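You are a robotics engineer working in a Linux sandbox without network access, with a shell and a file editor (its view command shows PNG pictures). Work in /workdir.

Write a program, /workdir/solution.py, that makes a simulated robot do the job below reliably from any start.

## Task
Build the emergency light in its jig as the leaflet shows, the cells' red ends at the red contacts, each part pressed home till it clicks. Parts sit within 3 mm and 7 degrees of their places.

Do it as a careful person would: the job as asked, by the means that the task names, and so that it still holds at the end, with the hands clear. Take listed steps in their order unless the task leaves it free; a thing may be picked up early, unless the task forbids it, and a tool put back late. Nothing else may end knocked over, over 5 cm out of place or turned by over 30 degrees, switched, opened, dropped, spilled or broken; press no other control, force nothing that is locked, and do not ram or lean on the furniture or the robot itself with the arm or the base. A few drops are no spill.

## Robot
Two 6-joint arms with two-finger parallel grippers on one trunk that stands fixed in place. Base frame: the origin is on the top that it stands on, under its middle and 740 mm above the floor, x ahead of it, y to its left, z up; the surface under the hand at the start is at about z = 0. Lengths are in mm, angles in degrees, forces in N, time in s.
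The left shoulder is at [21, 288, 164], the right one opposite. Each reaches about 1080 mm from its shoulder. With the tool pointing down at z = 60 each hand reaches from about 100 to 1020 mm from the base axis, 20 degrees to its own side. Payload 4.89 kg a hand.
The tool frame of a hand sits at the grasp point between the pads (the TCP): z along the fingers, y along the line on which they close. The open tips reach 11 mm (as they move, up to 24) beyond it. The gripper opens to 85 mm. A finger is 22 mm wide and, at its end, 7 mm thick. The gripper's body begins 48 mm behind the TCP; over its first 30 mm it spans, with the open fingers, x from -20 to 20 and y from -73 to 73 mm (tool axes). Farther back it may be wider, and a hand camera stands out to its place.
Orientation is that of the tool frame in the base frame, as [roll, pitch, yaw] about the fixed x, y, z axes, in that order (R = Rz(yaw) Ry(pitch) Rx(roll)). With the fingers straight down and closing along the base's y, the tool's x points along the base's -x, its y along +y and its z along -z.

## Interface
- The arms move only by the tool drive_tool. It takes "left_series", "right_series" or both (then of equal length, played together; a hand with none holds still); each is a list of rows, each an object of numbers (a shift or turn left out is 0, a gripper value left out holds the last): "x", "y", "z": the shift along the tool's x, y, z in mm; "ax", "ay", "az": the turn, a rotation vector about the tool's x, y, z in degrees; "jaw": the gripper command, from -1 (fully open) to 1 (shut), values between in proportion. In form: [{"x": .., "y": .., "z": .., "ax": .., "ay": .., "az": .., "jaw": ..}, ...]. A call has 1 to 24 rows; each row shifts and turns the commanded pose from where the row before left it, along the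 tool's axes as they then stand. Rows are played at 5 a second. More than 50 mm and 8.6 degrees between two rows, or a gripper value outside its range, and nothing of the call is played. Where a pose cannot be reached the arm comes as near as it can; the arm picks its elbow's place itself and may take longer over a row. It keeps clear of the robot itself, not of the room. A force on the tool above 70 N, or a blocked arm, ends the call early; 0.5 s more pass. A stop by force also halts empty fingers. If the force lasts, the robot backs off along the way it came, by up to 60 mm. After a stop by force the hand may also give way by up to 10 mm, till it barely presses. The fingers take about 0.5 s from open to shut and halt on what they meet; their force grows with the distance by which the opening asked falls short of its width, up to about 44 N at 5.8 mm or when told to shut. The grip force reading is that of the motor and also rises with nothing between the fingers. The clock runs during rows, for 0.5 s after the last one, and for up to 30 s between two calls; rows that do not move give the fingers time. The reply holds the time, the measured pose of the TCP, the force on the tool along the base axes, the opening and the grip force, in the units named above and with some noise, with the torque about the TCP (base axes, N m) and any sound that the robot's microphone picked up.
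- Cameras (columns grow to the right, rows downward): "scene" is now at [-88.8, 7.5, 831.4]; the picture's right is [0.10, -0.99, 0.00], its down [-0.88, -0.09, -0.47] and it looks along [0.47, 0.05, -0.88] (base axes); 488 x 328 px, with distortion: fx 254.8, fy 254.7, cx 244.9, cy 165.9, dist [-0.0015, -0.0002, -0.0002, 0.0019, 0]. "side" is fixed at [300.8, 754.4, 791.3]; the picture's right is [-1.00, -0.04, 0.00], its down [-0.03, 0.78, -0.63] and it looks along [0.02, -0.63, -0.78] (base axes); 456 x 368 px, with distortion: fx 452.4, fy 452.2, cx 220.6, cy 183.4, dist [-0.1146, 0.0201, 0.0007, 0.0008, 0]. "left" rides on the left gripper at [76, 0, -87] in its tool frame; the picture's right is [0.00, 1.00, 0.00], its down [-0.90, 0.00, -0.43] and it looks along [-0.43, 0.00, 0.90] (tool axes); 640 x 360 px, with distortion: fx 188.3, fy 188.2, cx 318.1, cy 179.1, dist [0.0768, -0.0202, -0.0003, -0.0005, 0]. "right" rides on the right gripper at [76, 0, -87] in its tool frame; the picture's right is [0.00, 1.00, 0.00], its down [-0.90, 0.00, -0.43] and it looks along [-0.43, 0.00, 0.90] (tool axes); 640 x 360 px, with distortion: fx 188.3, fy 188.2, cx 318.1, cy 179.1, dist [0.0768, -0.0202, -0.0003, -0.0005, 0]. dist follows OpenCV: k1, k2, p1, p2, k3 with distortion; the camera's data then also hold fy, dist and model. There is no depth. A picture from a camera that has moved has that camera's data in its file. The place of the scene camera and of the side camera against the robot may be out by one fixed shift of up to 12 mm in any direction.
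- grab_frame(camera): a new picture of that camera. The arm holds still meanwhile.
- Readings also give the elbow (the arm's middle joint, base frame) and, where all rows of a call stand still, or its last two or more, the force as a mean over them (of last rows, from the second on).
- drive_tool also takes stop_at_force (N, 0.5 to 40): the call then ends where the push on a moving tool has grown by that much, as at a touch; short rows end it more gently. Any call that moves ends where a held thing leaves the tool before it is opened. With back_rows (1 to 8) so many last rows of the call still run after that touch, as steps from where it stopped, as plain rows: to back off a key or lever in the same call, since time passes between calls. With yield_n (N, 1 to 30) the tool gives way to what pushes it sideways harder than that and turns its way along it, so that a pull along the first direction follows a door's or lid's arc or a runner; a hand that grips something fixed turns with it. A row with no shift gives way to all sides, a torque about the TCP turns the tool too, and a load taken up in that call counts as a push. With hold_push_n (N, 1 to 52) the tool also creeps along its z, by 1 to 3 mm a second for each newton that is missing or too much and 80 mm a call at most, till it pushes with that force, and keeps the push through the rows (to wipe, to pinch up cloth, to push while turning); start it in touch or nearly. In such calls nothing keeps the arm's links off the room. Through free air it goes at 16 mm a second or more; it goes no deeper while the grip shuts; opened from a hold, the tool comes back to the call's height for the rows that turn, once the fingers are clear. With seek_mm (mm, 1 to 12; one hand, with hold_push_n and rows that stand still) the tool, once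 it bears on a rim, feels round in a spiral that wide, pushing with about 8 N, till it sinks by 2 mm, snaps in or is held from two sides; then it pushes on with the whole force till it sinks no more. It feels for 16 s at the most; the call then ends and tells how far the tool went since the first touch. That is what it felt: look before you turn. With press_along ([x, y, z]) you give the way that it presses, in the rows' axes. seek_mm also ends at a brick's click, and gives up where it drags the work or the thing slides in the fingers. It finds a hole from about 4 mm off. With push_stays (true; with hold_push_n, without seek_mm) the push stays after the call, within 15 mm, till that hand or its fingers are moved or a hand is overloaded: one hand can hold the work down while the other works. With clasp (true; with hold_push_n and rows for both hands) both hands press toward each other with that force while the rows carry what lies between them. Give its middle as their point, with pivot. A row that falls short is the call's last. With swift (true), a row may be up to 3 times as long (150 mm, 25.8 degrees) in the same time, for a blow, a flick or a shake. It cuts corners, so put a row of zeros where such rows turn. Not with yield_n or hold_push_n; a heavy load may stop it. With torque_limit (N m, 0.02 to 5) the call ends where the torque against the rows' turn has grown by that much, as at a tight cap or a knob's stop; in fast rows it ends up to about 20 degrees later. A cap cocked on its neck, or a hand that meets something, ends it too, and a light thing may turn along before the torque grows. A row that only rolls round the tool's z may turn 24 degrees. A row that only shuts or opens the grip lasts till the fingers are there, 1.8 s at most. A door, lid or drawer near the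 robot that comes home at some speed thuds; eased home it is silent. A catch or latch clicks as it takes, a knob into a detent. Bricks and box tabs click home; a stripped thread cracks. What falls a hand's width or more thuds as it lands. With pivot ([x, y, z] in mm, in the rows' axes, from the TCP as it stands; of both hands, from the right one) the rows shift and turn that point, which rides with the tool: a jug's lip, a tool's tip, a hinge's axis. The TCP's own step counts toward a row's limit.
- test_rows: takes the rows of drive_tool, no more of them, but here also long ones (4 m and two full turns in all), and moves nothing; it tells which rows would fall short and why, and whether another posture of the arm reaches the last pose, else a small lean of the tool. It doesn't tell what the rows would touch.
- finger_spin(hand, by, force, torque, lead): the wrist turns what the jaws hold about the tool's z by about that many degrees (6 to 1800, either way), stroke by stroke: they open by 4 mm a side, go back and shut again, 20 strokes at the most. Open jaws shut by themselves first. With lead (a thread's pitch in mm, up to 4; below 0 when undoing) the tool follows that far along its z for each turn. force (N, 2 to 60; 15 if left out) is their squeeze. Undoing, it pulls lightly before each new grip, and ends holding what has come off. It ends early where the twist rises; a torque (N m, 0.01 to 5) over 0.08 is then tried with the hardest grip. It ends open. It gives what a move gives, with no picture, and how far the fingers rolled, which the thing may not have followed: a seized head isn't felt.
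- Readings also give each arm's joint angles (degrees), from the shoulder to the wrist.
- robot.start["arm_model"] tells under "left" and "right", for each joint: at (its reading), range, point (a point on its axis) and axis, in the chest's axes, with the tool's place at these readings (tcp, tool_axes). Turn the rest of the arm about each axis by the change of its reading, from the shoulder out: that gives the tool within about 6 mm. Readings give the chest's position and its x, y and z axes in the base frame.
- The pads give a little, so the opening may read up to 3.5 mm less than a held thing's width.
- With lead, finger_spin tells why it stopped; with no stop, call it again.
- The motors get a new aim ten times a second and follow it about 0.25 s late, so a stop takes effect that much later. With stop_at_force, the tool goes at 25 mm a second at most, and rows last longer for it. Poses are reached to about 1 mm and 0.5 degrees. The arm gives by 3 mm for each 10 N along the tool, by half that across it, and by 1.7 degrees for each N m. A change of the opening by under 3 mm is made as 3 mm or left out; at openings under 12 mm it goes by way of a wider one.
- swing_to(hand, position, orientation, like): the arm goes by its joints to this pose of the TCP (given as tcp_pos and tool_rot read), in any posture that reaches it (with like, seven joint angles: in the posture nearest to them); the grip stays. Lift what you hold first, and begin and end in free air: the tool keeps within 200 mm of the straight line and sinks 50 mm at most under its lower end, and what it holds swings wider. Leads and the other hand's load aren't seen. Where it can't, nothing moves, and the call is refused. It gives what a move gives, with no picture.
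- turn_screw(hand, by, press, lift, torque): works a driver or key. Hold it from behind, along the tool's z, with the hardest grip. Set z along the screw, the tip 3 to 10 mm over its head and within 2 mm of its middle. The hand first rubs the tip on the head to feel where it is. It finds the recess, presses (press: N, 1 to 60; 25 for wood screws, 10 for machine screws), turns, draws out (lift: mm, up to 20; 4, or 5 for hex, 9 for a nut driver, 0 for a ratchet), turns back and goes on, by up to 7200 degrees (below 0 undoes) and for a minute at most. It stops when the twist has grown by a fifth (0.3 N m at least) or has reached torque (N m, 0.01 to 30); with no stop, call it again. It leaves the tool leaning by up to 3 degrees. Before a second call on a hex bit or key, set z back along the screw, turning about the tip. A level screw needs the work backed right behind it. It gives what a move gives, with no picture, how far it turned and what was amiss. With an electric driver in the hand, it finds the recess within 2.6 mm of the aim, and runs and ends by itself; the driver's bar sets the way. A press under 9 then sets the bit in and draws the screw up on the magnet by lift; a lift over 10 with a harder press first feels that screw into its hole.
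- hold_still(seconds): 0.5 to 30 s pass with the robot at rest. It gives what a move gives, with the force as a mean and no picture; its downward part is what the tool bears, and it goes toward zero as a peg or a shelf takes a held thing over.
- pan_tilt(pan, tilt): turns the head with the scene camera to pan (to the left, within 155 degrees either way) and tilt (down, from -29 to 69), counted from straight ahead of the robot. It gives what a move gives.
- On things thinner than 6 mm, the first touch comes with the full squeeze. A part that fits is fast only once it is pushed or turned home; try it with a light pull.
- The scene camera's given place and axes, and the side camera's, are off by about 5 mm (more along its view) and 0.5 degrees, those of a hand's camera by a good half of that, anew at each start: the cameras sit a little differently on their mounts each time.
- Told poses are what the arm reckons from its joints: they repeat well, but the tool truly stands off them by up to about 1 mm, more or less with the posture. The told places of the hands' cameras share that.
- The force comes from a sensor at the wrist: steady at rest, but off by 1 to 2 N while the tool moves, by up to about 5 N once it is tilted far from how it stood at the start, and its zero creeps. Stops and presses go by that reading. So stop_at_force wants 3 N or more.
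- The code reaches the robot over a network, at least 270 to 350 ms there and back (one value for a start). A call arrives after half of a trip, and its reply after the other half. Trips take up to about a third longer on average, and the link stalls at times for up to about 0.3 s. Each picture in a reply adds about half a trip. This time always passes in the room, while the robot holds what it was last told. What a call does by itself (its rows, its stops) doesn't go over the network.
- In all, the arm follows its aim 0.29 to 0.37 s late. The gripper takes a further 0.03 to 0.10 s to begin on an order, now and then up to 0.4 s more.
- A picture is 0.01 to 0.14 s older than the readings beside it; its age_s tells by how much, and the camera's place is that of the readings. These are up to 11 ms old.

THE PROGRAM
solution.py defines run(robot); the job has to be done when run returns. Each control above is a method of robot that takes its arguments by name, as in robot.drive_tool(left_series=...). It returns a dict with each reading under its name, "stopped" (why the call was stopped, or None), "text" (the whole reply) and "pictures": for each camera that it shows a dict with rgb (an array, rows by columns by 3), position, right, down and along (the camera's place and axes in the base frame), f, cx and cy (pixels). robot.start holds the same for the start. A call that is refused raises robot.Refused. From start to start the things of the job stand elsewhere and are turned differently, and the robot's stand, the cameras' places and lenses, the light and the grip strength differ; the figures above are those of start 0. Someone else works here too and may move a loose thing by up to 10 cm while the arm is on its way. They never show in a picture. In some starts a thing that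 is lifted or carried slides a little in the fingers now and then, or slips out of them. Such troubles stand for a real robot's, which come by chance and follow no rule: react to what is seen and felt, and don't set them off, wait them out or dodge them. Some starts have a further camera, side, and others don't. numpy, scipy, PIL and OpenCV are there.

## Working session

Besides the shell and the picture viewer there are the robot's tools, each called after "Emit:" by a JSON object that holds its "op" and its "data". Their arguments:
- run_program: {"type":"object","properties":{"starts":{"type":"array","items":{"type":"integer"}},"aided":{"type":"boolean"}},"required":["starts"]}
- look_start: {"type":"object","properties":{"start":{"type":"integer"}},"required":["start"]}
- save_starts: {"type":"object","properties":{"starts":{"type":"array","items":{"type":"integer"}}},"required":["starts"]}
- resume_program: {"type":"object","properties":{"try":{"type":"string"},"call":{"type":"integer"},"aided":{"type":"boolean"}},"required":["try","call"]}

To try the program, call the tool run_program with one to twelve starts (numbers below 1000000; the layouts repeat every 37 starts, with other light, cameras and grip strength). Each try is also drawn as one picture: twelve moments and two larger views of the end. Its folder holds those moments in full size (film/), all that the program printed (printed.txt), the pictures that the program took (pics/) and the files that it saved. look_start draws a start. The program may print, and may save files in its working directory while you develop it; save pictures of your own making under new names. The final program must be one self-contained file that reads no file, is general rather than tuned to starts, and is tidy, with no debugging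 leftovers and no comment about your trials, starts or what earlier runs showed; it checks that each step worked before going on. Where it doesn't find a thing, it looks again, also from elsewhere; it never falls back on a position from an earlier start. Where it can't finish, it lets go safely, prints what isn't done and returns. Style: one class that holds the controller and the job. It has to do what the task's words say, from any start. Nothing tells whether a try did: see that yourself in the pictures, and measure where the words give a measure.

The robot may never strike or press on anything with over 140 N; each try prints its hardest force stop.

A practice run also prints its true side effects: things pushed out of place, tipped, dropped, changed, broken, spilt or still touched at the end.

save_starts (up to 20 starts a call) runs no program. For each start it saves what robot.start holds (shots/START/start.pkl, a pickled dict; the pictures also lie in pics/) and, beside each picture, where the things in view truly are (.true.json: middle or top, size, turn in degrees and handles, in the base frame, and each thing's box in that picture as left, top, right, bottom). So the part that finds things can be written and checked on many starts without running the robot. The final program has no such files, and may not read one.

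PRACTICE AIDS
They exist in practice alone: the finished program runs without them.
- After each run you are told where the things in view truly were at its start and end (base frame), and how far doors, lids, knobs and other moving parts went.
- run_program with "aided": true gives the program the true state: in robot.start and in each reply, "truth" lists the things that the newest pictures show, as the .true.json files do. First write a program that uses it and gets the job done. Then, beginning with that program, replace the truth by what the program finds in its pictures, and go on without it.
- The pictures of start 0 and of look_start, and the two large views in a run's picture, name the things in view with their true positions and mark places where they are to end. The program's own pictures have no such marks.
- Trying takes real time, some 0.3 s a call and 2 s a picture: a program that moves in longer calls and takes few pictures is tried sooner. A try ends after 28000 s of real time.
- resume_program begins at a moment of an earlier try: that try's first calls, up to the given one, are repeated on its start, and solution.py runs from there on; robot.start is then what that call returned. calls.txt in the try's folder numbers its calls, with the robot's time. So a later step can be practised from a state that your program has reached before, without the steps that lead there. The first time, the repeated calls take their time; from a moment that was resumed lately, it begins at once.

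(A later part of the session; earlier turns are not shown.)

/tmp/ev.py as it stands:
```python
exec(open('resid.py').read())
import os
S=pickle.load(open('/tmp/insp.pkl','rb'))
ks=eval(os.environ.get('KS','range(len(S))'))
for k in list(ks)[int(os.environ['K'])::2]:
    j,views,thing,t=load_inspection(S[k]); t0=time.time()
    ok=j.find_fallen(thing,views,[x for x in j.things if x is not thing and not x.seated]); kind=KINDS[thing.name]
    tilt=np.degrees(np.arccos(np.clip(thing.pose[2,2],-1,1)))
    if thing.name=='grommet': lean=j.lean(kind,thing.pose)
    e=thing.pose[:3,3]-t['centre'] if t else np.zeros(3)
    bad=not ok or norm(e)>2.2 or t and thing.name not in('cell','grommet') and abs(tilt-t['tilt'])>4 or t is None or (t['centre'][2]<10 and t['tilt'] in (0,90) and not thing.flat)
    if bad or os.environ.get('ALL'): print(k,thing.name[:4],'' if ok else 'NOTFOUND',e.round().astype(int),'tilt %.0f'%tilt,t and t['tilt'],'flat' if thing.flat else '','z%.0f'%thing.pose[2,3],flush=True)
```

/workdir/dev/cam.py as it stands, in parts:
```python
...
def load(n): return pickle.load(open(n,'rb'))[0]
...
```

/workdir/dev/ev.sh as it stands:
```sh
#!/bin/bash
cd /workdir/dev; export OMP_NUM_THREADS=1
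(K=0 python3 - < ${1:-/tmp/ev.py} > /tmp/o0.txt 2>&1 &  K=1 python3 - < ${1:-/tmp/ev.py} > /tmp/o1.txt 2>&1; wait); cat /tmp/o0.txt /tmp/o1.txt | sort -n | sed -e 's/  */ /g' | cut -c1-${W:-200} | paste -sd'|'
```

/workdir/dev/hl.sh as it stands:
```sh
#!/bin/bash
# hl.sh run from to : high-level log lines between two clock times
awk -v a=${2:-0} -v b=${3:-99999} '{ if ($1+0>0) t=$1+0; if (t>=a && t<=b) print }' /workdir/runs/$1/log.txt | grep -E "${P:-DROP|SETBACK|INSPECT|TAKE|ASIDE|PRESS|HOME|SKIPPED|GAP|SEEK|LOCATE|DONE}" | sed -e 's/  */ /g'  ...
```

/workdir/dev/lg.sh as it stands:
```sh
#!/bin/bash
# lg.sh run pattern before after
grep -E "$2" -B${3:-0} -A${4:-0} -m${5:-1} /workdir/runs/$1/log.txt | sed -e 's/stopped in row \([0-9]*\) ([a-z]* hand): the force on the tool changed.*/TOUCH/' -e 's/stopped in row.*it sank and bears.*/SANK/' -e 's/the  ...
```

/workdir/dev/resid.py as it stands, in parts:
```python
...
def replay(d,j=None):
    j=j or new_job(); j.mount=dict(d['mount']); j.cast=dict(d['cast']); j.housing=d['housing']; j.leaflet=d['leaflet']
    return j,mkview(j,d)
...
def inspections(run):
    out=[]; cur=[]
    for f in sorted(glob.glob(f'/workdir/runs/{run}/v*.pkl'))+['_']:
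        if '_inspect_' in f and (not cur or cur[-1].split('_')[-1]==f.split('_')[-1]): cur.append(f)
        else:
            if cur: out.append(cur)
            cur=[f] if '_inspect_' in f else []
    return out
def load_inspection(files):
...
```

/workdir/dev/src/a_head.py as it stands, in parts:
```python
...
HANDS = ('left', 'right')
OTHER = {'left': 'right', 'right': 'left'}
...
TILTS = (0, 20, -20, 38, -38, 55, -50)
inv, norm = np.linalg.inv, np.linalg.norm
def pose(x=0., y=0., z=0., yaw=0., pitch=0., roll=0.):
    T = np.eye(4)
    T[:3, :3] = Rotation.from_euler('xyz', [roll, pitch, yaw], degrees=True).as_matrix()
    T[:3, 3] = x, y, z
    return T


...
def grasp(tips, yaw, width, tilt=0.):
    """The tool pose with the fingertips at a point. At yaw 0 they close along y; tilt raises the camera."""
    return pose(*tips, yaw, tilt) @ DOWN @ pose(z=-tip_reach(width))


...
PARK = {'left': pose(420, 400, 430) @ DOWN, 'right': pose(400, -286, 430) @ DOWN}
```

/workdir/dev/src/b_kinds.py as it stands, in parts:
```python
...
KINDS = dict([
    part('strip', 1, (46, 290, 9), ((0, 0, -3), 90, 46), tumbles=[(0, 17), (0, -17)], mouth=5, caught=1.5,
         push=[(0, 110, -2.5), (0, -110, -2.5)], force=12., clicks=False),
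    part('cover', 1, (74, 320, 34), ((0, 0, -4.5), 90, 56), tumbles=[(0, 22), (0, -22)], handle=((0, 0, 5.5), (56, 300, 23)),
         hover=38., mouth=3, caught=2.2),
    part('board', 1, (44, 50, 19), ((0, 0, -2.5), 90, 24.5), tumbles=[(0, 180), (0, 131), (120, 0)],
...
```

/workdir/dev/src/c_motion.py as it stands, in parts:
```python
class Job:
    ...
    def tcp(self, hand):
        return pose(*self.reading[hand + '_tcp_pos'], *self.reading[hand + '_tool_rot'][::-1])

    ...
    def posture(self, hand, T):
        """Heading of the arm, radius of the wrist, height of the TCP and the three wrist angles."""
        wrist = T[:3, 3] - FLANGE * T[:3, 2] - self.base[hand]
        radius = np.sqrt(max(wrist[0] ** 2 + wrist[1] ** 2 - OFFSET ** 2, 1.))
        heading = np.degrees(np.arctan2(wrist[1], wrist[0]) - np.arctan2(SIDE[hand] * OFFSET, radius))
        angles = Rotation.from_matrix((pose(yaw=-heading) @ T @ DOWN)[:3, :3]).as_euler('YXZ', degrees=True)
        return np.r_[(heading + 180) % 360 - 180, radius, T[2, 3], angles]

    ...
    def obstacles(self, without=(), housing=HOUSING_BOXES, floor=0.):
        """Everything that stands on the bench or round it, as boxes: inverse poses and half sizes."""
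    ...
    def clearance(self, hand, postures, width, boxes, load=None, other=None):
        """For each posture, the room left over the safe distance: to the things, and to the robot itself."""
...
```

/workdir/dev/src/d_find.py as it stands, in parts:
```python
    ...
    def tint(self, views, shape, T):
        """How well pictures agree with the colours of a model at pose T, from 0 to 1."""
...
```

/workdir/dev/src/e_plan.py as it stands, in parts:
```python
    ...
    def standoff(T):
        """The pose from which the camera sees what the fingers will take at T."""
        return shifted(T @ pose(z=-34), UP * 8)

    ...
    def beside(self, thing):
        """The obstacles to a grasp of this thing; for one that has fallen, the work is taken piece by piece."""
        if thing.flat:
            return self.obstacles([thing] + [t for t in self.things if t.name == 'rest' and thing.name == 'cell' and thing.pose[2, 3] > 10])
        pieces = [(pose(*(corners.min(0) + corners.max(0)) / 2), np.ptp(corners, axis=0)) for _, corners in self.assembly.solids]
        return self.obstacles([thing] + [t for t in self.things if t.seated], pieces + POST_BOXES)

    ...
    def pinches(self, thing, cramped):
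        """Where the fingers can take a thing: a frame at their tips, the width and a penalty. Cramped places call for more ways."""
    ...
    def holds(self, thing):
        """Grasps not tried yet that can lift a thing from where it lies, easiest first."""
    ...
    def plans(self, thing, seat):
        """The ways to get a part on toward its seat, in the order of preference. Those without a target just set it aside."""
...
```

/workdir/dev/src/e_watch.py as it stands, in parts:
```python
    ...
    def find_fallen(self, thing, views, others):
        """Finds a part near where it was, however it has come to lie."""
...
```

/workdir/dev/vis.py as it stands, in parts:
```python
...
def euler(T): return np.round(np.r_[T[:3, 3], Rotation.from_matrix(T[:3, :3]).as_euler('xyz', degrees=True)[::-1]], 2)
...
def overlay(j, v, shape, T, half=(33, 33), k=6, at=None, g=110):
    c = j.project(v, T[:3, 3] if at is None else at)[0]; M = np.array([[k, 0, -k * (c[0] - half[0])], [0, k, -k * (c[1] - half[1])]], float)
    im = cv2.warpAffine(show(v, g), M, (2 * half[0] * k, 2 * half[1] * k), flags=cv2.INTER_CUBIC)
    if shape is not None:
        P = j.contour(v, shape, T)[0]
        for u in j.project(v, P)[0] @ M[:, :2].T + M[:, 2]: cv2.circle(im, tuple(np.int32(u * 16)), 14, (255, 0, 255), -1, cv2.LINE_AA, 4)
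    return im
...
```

```bash
cd /workdir/dev; W=175 ./lg.sh 026_start19 "no way clear" 14 1 1; W=125 ./hl.sh 026_start19 0 1100 | grep -B2 "SETBACK" | grep -v LOCATE | head -24;  W=125 ./hl.sh 026_start21 900 | tail -7
```

```text
2227.9 LOCATE cap [0.5 0.4 1.1] 0.0 tilt 90 sup 0.94 len 277
2231.4     r 10 [402.1, -208.1, 28.1] [-179.4, 37.1, -178.8] F [-1.1, 3.4, 0.5] w 25.7
2233.0     r 1 [402.1, -208.1, 28.0] [-179.4, 37.1, -178.8] F [-0.9, 3.3, 0.4] w 12.4
2235.1     r 4 [401.7, -208.2, 56.1] [-179.4, 37.1, -178.8] F [-0.5, 3.4, -0.4] w 12.4
2235.1 TAKE cap ('right', 5, -38, 0) False 26 True
2235.1 ASIDE cap
2240.2     r 18 [418.1, -223.8, 55.6] [179.9, -30.1, 120.0] F [0.9, 2.0, -0.4] w 12.4
2240.2 look 281 sight_load
2240.2 LOAD cap before [ 0.   0.2 -0.2] 0.0 tilt 23 after [-0.3  0.8  0.1] 0.0 tilt 23 sup 0.94 len 277 sup 0.87 len 28
2242.1     r 2 [418.3, -224.7, 55.8] [179.8, -30.1, 120.0] F [0.3, 2.0, -0.5] w 12.4
2244.9     r 10 [418.7, -224.7, 26.6] [-180.0, -29.6, 120.0] F [0.9, 1.5, 0.9] w 12.4 TOUCH
2244.9 GAP 1.5
2246.3     r 1 [418.6, -224.7, 26.5] [-180.0, -29.6, 120.0] F [0.7, 1.8, -0.3] w 21.6
2248.3     r 5 [426.8, -239.0, 64.3] [-180.0, -29.6, 120.0] F [0.0, 1.5, -0.5] w 21.6
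       SETBACK the right hand finds no way clear of the bench
2248.3 INSPECT cap [  0.4  -0.2 -30.4] 0.0 tilt 23 sup 0.87 len 28 FALLEN lean 22 [ 410. -210.   10.] mytilt 22
 177.4 HOME grommet True
 180.9 INSPECT grommet [ 0.4 -0.9 -0. ] 0.5 tilt 90 sup 0.95 len 167 flat [148. 366. 6.] mytilt 90
 SETBACK no hand can take the grommet
 323.1 INSPECT grommet [ 47.3 -28.6 5.6] -89.8 tilt 0 sup 0.46 len 495 FALLEN lean 14 [348. 199. 21.] mytilt 104
 SETBACK the fingers did not close on the grommet
--
 527.1 ASIDE grommet
 527.1 DROP way grommet 3
 SETBACK the left hand was stopped on its way
--
 901.6 TAKE board ('left', 180, 0) True 14 True
 906.0 DROP hover board
 SETBACK the board has slipped out of the fingers
--
1084.2 TAKE fuse ('left', 4, 20, 0) False 28 True
1084.2 DROP way fuse 5
 SETBACK the left hand was stopped on its way
1432.5 INSPECT strip [ 0.4 0.5 -0.5] 0.4 tilt 0 sup 0.72 len 3872 flat [279. -20. 5.] mytilt 0
1432.5 INSPECT strip [ 0.4 0.5 -0.5] 0.4 tilt 0 sup 0.72 len 3872 flat [279. -20. 5.] mytilt 0
 SETBACK no hand can take the strip
1635.9 INSPECT strip [ 0.4 0.3 -0.5] 0.4 tilt 0 sup 0.71 len 3866 flat [279. -20. 5.] mytilt 0
1635.9 INSPECT strip [ 0.4 0.3 -0.5] 0.4 tilt 0 sup 0.71 len 3866 flat [279. -20. 5.] mytilt 0
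 SETBACK no hand can take the strip
 SETBACK the strip could not be fitted
```

```bash
cd /workdir/dev; W=135 ./lg.sh 026_start15 "did not close" 6 0 1;  W=135 ./lg.sh 026_start22 "did not close" 6 0 2; W=135 ./lg.sh 026_start20 "did not close" 7 0 2; W=125 ./hl.sh 026_start19 330 560 | head -8; cat > /tmp/x.py <<'EOF'
exec(open('resid.py').read())
rows=[]
for run,name,n in (('026_start15','fuse',0),('026_start15','fuse',1),('026_start22','cell',0),('026_start22','cell',1)):
    G=[g for g in inspections(run) if rec(g[0])['thing'][0]==name and name in rec(g[0])['disturbed']]
    j,views,thing,t=load_inspection(G[n]); j.find_fallen(thing,views,[x for x in j.things if x is not thing and not x.seated]); print(euler(inv(j.housing)@thing.pose))
    rows.append(np.hstack([overlay(j,v,KINDS[thing.name].shape,thing.pose,(43,43),3) for v in views[:4]]))
cv2.imwrite('/workdir/pics/a.png',np.vstack(rows)[...,::-1])
EOF
python3 - < /tmp/x.py
```

```text
 640.7     l 20 [343.2, 87.7, 82.0] [176.9, -0.1, 90.0] F [-0.4, 0.2, 0.1] w 38.1
 640.7 look 78 locate
 640.7 LOCATE fuse [-0.5  0.8  0.8] -179.0 tilt 104 sup 0.82 len 691
 644.6     l 11 [345.2, 87.5, 41.6] [177.9, 0.4, 90.5] F [-0.4, 0.5, 1.0] w 38.1
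 645.9     l 1 [345.2, 87.6, 43.3] [177.9, 0.5, 90.5] F [-1.8, 1.3, 5.7] w 0.0 stops so far: 1, the hardest at 70 N stopped in row 1 (l
 647.3     l 1 [345.0, 87.5, 42.4] [177.9, 0.4, 90.5] F [-0.6, 0.6, 0.2] w 38.1 stops so far: 1, the hardest at 70 N
       SETBACK the fingers did not close on the fuse
 594.8     r 14 [301.2, 40.5, 81.2] [-180.0, 20.1, -131.3] F [0.3, -1.6, 0.4] w 25.9
 594.8 look 80 locate
 594.8 LOCATE cell [-0.5  0.4  0.6] -175.2 tilt 148 sup 0.68 len 880
 598.8     r 12 [309.0, 49.8, 42.5] [179.6, 19.7, -131.0] F [0.1, -1.6, 1.0] w 25.9
 600.3     r 1 [309.1, 49.9, 45.0] [179.6, 19.8, -131.0] F [-1.1, -2.5, 8.7] w 0.0
 602.1     r 1 [309.0, 49.9, 45.2] [179.6, 19.7, -131.0] F [0.2, -1.2, 0.3] w 25.9
       SETBACK the fingers did not close on the cell
--
 762.3     r 13 [298.9, 39.0, 80.7] [-179.9, 20.0, -130.2] F [0.5, -1.2, 0.4] w 26.4
 762.3 look 106 locate
 762.3 LOCATE cell [-0.2 -0.2  0.4] -175.4 tilt 147 sup 0.67 len 874
 766.0     r 11 [307.4, 47.8, 40.8] [178.9, 20.5, -130.7] F [0.2, -1.6, 0.3] w 26.4
 767.5     r 1 [307.4, 47.5, 44.5] [178.9, 20.6, -130.7] F [-1.1, -2.9, 9.5] w 0.0
 769.2     r 1 [307.4, 47.4, 44.8] [178.9, 20.5, -130.7] F [0.2, -1.0, -0.2] w 25.9
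       SETBACK the fingers did not close on the cell
 239.5 INSPECT grommet [-23.8 -11.5   4.8] 89.8 tilt 0 sup 0.51 len 506 FALLEN lean 11 [327. 118.  20.] mytilt 101
 248.8     l 9 [329.9, 116.1, 88.2] [178.4, -0.3, 179.5] F [-0.1, 0.3, -0.1] w 32.1
 248.8 look 35 locate
 248.8 LOCATE grommet [-23.7 -11.5   4.8] 89.9 tilt 0 sup 0.49 len 637
 252.4     l 11 [329.7, 116.4, 45.5] [177.8, 0.6, 180.0] F [0.0, 0.7, 0.0] w 32.1
 253.8     l 1 [329.7, 116.3, 45.5] [177.8, 0.6, 180.0] F [0.0, 0.4, 0.0] w 0.0
 255.1     l 1 [329.7, 116.4, 45.4] [177.8, 0.6, -179.9] F [-0.1, -0.2, 0.0] w 32.1
       SETBACK the fingers did not close on the grommet
 SETBACK the fingers did not close on the grommet
 509.1 INSPECT grommet [-0.4 0.6 -0.1] 65.1 tilt 0 sup 0.65 len 387 FALLEN lean 88 [301. 229. 15.] mytilt 89
 519.8 LOCATE grommet [-0.6 0.4 -0.4] -85.7 tilt 0 sup 0.66 len 467
 527.1 TAKE grommet ('left', 0, 38, 4) False 36 True
 527.1 ASIDE grommet
 527.1 DROP way grommet 3
 SETBACK the left hand was stopped on its way
[ -3.49  61.78  13.88  -0.12  -3.25 108.1 ]
[ 13.45  61.69  13.74   0.15   1.12 107.4 ]
[  12.92  -14.97   14.68 -131.18    7.88    0.  ]
[  12.89  -14.47   14.26 -130.38    7.35   -0.  ]
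```

View /workdir/pics/a.png

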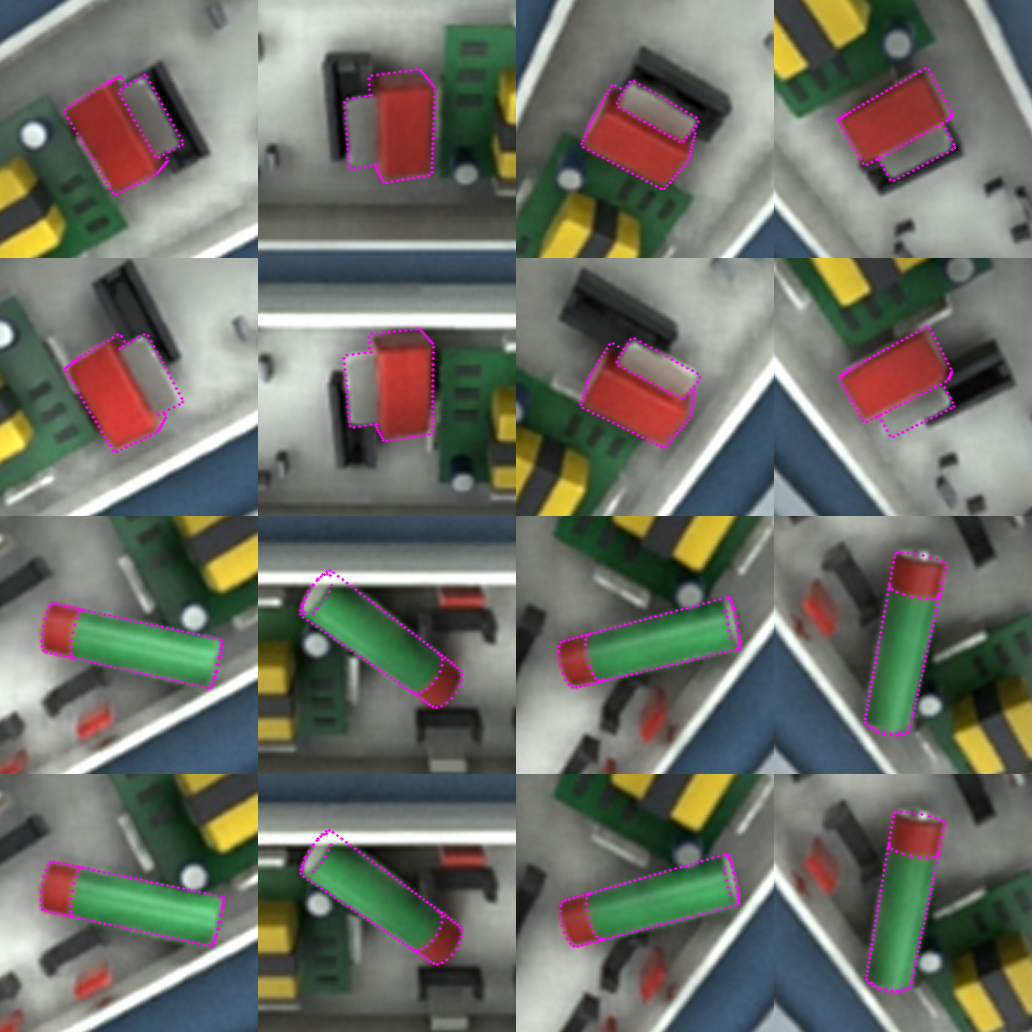

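```bash
cd /workdir/dev; export OMP_NUM_THREADS=1; grep -h "STOCK\|SETBACK\|DROP" /workdir/runs/026_start20/log.txt | sed -e "s/('\(strip\|cover\|cell\|board\|terminal\|fuse\|dome\|rest\|stand\|cap\)', \[[^]]*\]),\? \?//g" | head -6 | cut -c1-150;  grep -h "STOCK" /workdir/runs/026_start19/log.txt | sed -e "s/('\(strip\|cover\|cell\|board\|terminal\|fuse\|dome\|rest\|stand\|cap\)', \[[^]]*\]),\? \?//g" | head -6| cut -c1-150; W=125 ./hl.sh 026_start19 560 900 | grep grommet; cat > /tmp/x.py <<'EOF'
exec(open('resid.py').read())
g=inspections('026_start19')[1]; j,views,thing,t=load_inspection(g); print(t,j.base,[(x.name,euler(x.pose)[:2].round()) for x in j.things if norm(x.pose[:2,3]-thing.pose[:2,3])<150])
boxes=j.beside(thing); out=[]
for (frame,width,pen),hand,spin,tilt in itertools.product(j.pinches(thing,False),HANDS,(0,180),TILTS):
    lean=11*np.sin(np.radians(tilt)); T=frame@pose(yaw=spin)@grasp((-lean,0,abs(lean)),0,width,tilt)
    S=np.array([j.posture(hand,P) for P in (T,j.standoff(T))]); r,b=j.clearance(hand,S,width+7,boxes,other=PARK[OTHER[hand]])
    out.append((min(r.min(),b.min()),hand,tilt,round(r.min()),round(b.min()),S[0].round()))
for o in sorted(out,key=lambda o:-o[0])[:8]: print(*o[1:])
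d=rec(sorted(glob.glob('/workdir/runs/026_start19/v281*'))[0]); j,v=replay(d); j.things=[Record(name=a,pose=b,seated=c,flat=True) for a,b,c in d['things']]
T=pose(426.8,-239,64.3,120,-29.6,180); S=j.posture('right',T); print(S,j.clearance('right',[S,S+[0,0,30,0,0,0],S+[0,0,100,0,0,0],S+[0,0,200,0,0,0]],21,j.obstacles()), euler(j.tcp('left')))
EOF
python3 - < /tmp/x.py
```

```text
  55.6 STOCK 8 True [('grommet', [37, 215, 6]), ('grommet', [438, 164, 6]), ]
 151.7 DROP way grommet 7
       SETBACK the left hand was stopped on its way
 212.7 STOCK 10 True [('grommet', [326, 116, 22]), ]
       SETBACK the fingers did not close on the grommet
 373.4 STOCK 10 True [('grommet', [167, 65, 12]), ]
  45.0 STOCK 8 False [('grommet', [285, 344, 6]), ('grommet', [147, 366, 6]), ]
  91.8 STOCK 14 True [('grommet', [147, 366, 6]), ('grommet', [285, 344, 6]), ]
 255.7 STOCK 9 False [('grommet', [325, 218, 17]), ]
 300.0 STOCK 14 False [('grommet', [325, 218, 17]), ]
 439.2 STOCK 9 False [('grommet', [301, 230, 10]), ]
 483.2 STOCK 14 False [('grommet', [301, 230, 10]), ]
 705.5 INSPECT grommet [0.4 0.4 0.3] -89.7 tilt 90 sup 0.84 len 372 FALLEN lean 73 [285. 226. 30.] mytilt 89
 725.3 LOCATE grommet [0.2 0.5 0.1] -89.4 tilt 90 sup 0.82 len 467
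 732.4 TAKE grommet ('right', -9, 38, 2) False 53 True
 732.4 ASIDE grommet
 775.1 INSPECT grommet [0. 0.5 0. ] 180.0 tilt 90 sup 0.70 len 601 flat [230. 150. 6.] mytilt 90
 785.3 LOCATE grommet [-0.1 0.3 0. ] -179.9 tilt 90 sup 0.77 len 602
 792.8 TAKE grommet ('left', -2, 0, 0) False 29 True
 824.7 INSPECT grommet [0.6 0.1 0. ] 179.2 tilt 90 sup 0.60 len 610 flat [230. 150. 6.] mytilt 90
 837.0 LOCATE grommet [0.4 0.1 0. ] 179.0 tilt 90 sup 0.81 len 566
 844.3 TAKE grommet ('left', 0, 0) True 6 True
 876.7 HOME grommet True
{'name': 'cable grommet', 'centre': [290.0, 300.0, 6.0], 'size': [12.0, 20.0, 19.0], 'yaw': -30.0, 'tilt': 90, 'foot_top_z': [0.0, 12.0]} {'left': array([ 60.2, 420. , 164. ]), 'right': array([  60.2, -420. ,  164. ])} [('terminal', array([417., 295.])), ('fuse', array([376., 337.])), ('stand', array([295., 401.])), ('grommet', array([290., 301.]))]
left -38 3 127 [-10. 394.  27.  36.  13. 164.]
left 38 3 97 [-10. 394.  27.  36.  13. -16.]
right 38 3 73 [ 50. 727.  27.   8.  37. -78.]
right -38 3 112 [ 50. 727.  27.   8.  37. 102.]
left -38 3 79 [  29.  279.   27.   34.  -19. -155.]
left -38 3 47 [-32. 264.  27.   2.  38.  93.]
right -38 3 10 [ 63. 590.  27. -38.  -2.  -2.]
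left 38 3 47 [-32. 264.  27.   2.  38. -87.]
[ -7.71 412.11  64.3   19.16  23.   -48.35] (array([2.55, 2.55, 2.55, 2.55]), array([172.64, 171.8 , 169.37, 165.17])) [ 419.3  400.1  430.2 -179.7    0.2 -179.9]
```

```bash
cd /workdir/dev; export OMP_NUM_THREADS=1; cat > /tmp/x.py <<'EOF'
exec(open('resid.py').read())
g=[g for g in inspections('026_start19') if rec(g[0])['thing'][1][0,3]<160][0]; j,views,thing,t=load_inspection(g); print(t,len(g),[(x.name,euler(x.pose)[:2].round()) for x in j.things if norm(x.pose[:2,3]-thing.pose[:2,3])<150])
boxes=j.beside(thing); out=[]
for (frame,width,pen),hand,spin,tilt in itertools.product(j.pinches(thing,False),HANDS,(0,180),TILTS):
    lean=11*np.sin(np.radians(tilt)); T=frame@pose(yaw=spin)@grasp((-lean,0,abs(lean)),0,width,tilt)
    S=np.array([j.posture(hand,P) for P in (T,j.standoff(T))]); r,b=j.clearance(hand,S,width+7,boxes,other=PARK[OTHER[hand]])
    out.append((min(r.min(),b.min()),hand,tilt,round(r.min()),round(b.min()),S[0].round(),euler(T)))
for o in sorted(out,key=lambda o:-o[0])[:8]: print(*o[1:])
H=j.holds(thing); print(len(H),[(h.key,round(h.cost)) for h in H[:6]])
P=list(itertools.islice(j.plans(thing,pose(0,-158.75,14.5)),30)); print(len(P),[(p.key,p.final,round(p.cost)) for p in P[:8]])
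EOF
python3 - < /tmp/x.py; W=150 P=. ./hl.sh 026_start19 177 200 | head -20; grep -A12 -m1 " 180.9 s" /workdir/runs/026_start19/calls.txt | head -20 | paste -sd' '
```

```text
{'name': 'cable grommet', 'centre': [148.0, 367.0, 6.0], 'size': [12.0, 20.0, 19.0], 'yaw': 7.0, 'tilt': 90, 'foot_top_z': [0.0, 12.0]} 2 [('grommet', array([147., 366.]))]
left 55 3 -11 [ 20. 264.  24.  54.  12.  -9.] [ 157.49  367.12   24.47 -174.34  -55.   -180.  ]
left -38 3 -12 [ 24. 206.  27.  37.  11. 165.] [154.89 366.86  27.34   5.66  38.   180.  ]
left 55 3 -13 [-39. 249.  24.  45.  35. -30.] [148.07 355.67  24.45  95.66 -55.   180.  ]
left -50 -12 -13 [-37. 234.  26.  39.  34. 145.] [ 148.    356.34   25.51  -84.34   50.   -180.  ]
left 38 3 -14 [-29. 191.  27.  24.  30. -49.] [147.81 358.25  27.31  95.66 -38.   180.  ]
left -38 3 -14 [-29. 191.  27.  24.  30. 131.] [ 147.81  358.25   27.31  -84.34   38.   -180.  ]
right 55 3 -17 [ 61. 848.  24.  39.  42. -40.] [ 157.49  367.12   24.47 -174.34  -55.   -180.  ]
right -20 3 -17 [ 68. 802.  28.  10.  18. 119.] [151.4  366.51  27.95   5.66  20.   180.  ]
0 []
0 []
 177.4 l 6 [300.0, 229.6, 88.6] [179.9, 0.1, -180.0] F [-0.1, 0.1, 0.2] w 0.0
 177.4 PRESS left -0.2 True
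 177.4 HOME grommet True
 177.4 STEP
 177.4 look 23 check_leaflet
 180.9 l 6 [238.6, 365.8, 95.9] [179.7, -34.9, -179.7] F [1.1, 0.6, 0.7] w 85.2
 180.9 look 24 inspect
 180.9 look 25 inspect
 180.9 INSPECT grommet [ 0.4 -0.9 -0. ] 0.5 tilt 90 sup 0.95 len 167 flat [148. 366. 6.] mytilt 90
 SETBACK no hand can take the grommet
 180.9 STEP
103 180.9 s drive_tool 104 181.2 s grab_frame 105 181.8 s grab_frame 106 198.0 s test_rows 107 201.0 s drive_tool 108 202.2 s drive_tool 109 203.4 s drive_tool 110 203.7 s grab_frame 111 204.3 s grab_frame 112 205.4 s test_rows 113 208.6 s drive_tool 114 208.9 s grab_frame 115 209.6 s test_rows
```

```bash
cd /workdir/dev; export OMP_NUM_THREADS=1; cat > /tmp/x.py <<'EOF'
exec(open('resid.py').read())
import os
N=[]
for s in range(15,23):
    for g in inspections(f'026_start{s}'):
        d=rec(g[0])
        if d['thing'][0] in d['disturbed']: N.append(g)
if os.environ['K']=='0': pickle.dump(pickle.load(open('/tmp/insp.pkl','rb'))[:154]+N,open('/tmp/insp2.pkl','wb'))
for k in list(range(len(N)))[int(os.environ['K'])::2]:
    j,views,thing,t=load_inspection(N[k]); kind=KINDS[thing.name]; got=[]; old=j.polish
    j.polish=lambda *a:(got.extend(old(*a)),got)[1]
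    ok=j.find_fallen(thing,views,[x for x in j.things if x is not thing and not x.seated]); f=got[0]
    e=norm(thing.pose[:3,3]-t['centre']) if t else -1; tilt=np.degrees(np.arccos(np.clip(thing.pose[2,2],-1,1)))
    print(154+k,N[k][0].split('/')[-2][-2:],thing.name[:3],'s%d t%d'%(100*f.support,100*j.tint(views,kind.shape,f.pose)),'' if ok else 'NO','ERR%d'%e if e>2 else '','' if thing.flat else 'z%d a%d/%s'%(thing.pose[2,3],tilt,t and t['tilt']),flush=True)
EOF
./ev.sh /tmp/x.py
```

```text
154 15 gro s83 t89 z9 a90/90|155 15 gro s90 t91 |156 15 gro s93 t91 |157 15 gro s90 t90 |158 15 fus s82 t60 z13 a108/104|159 15 fus s75 t66 z13 a107/104|160 15 fus s30 t46 NO ERR173 |161 15 fus s11 t44 NO ERR225 |162 16 boa s14 t26 NO ERR167 |163 16 boa s72 t60 z18 a0/0|164 16 boa s78 t60 |165 16 ter s82 t74 |166 17 gro s86 t92 |167 17 gro s90 t93 |168 17 fus s87 t76 |169 17 cel s77 t75 z21 a0/28|170 17 cel s81 t66 |171 17 cel s85 t65 |172 17 str s76 t83 |173 17 dom s85 t37 z6 a179/180|174 17 dom s77 t35 z7 a179/180|175 17 dom s84 t59 z15 a89/90|176 17 dom s89 t87 |177 17 dom s96 t91 |178 17 dom s94 t93 |179 17 cov s71 t81 |180 18 gro s76 t92 z9 a0/0|181 18 gro s86 t92 |182 18 boa s74 t54 z30 a20/20|183 18 boa s80 t59 |184 18 str s77 t72 |185 18 cap s93 t49 z6 a89/90|186 18 cap s91 t46 z6 a89/90|187 18 cap s94 t43 |188 18 cov s76 t81 |189 19 gro s46 t34 ERR55 z20 a104/0|190 19 gro s66 t81 z14 a89/0|191 19 gro s84 t91 z30 a89/90|192 19 gro s89 t89 |193 19 gro s84 t89 |194 19 boa s58 t58 z17 a0/0|195 19 fus s85 t82 |196 19 fus s81 t82 |197 19 ter s76 t72 |198 19 ter s72 t72 |199 19 ter s76 t68 |200 19 cel s78 t76 z22 a10/46|201 19 cel s79 t75 |202 19 cap s94 t41 z6 a90/90|203 20 gro s53 t21 ERR26 z19 a100/0|204 20 gro s85 t87 z11 a90/90|205 20 gro s82 t87 |206 20 gro s88 t87 |207 20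 ter s67 t67 ERR51 |208 20 dom s85 t34 z6 a179/180|209 20 dom s84 t34 z7 a179/180|210 20 dom s83 t34 z7 a179/None|211 20 dom s84 t34 z7 a179/None|212 20 dom s77 t58 z15 a89/90|213 20 dom s93 t84 |214 20 dom s98 t89 |215 20 dom s97 t90 |216 21 gro s63 t89 |217 21 gro s83 t96 |218 21 cel s75 t73 z16 a12/35|219 21 cel s79 t73 |220 21 cel s89 t79 |221 21 cel s79 t68 |222 21 str s80 t76 |223 21 str s72 t72 |224 21 str s73 t72 |225 21 str s72 t71 |226 22 gro s75 t81 z15 a1/0|227 22 gro s94 t89 |228 22 cel s72 t74 z14 a7/148|229 22 cel s73 t74 z14 a7/147|230 22 cel s89 t78 |231 22 cel s90 t74 |232 22 cel s89 t79 
```

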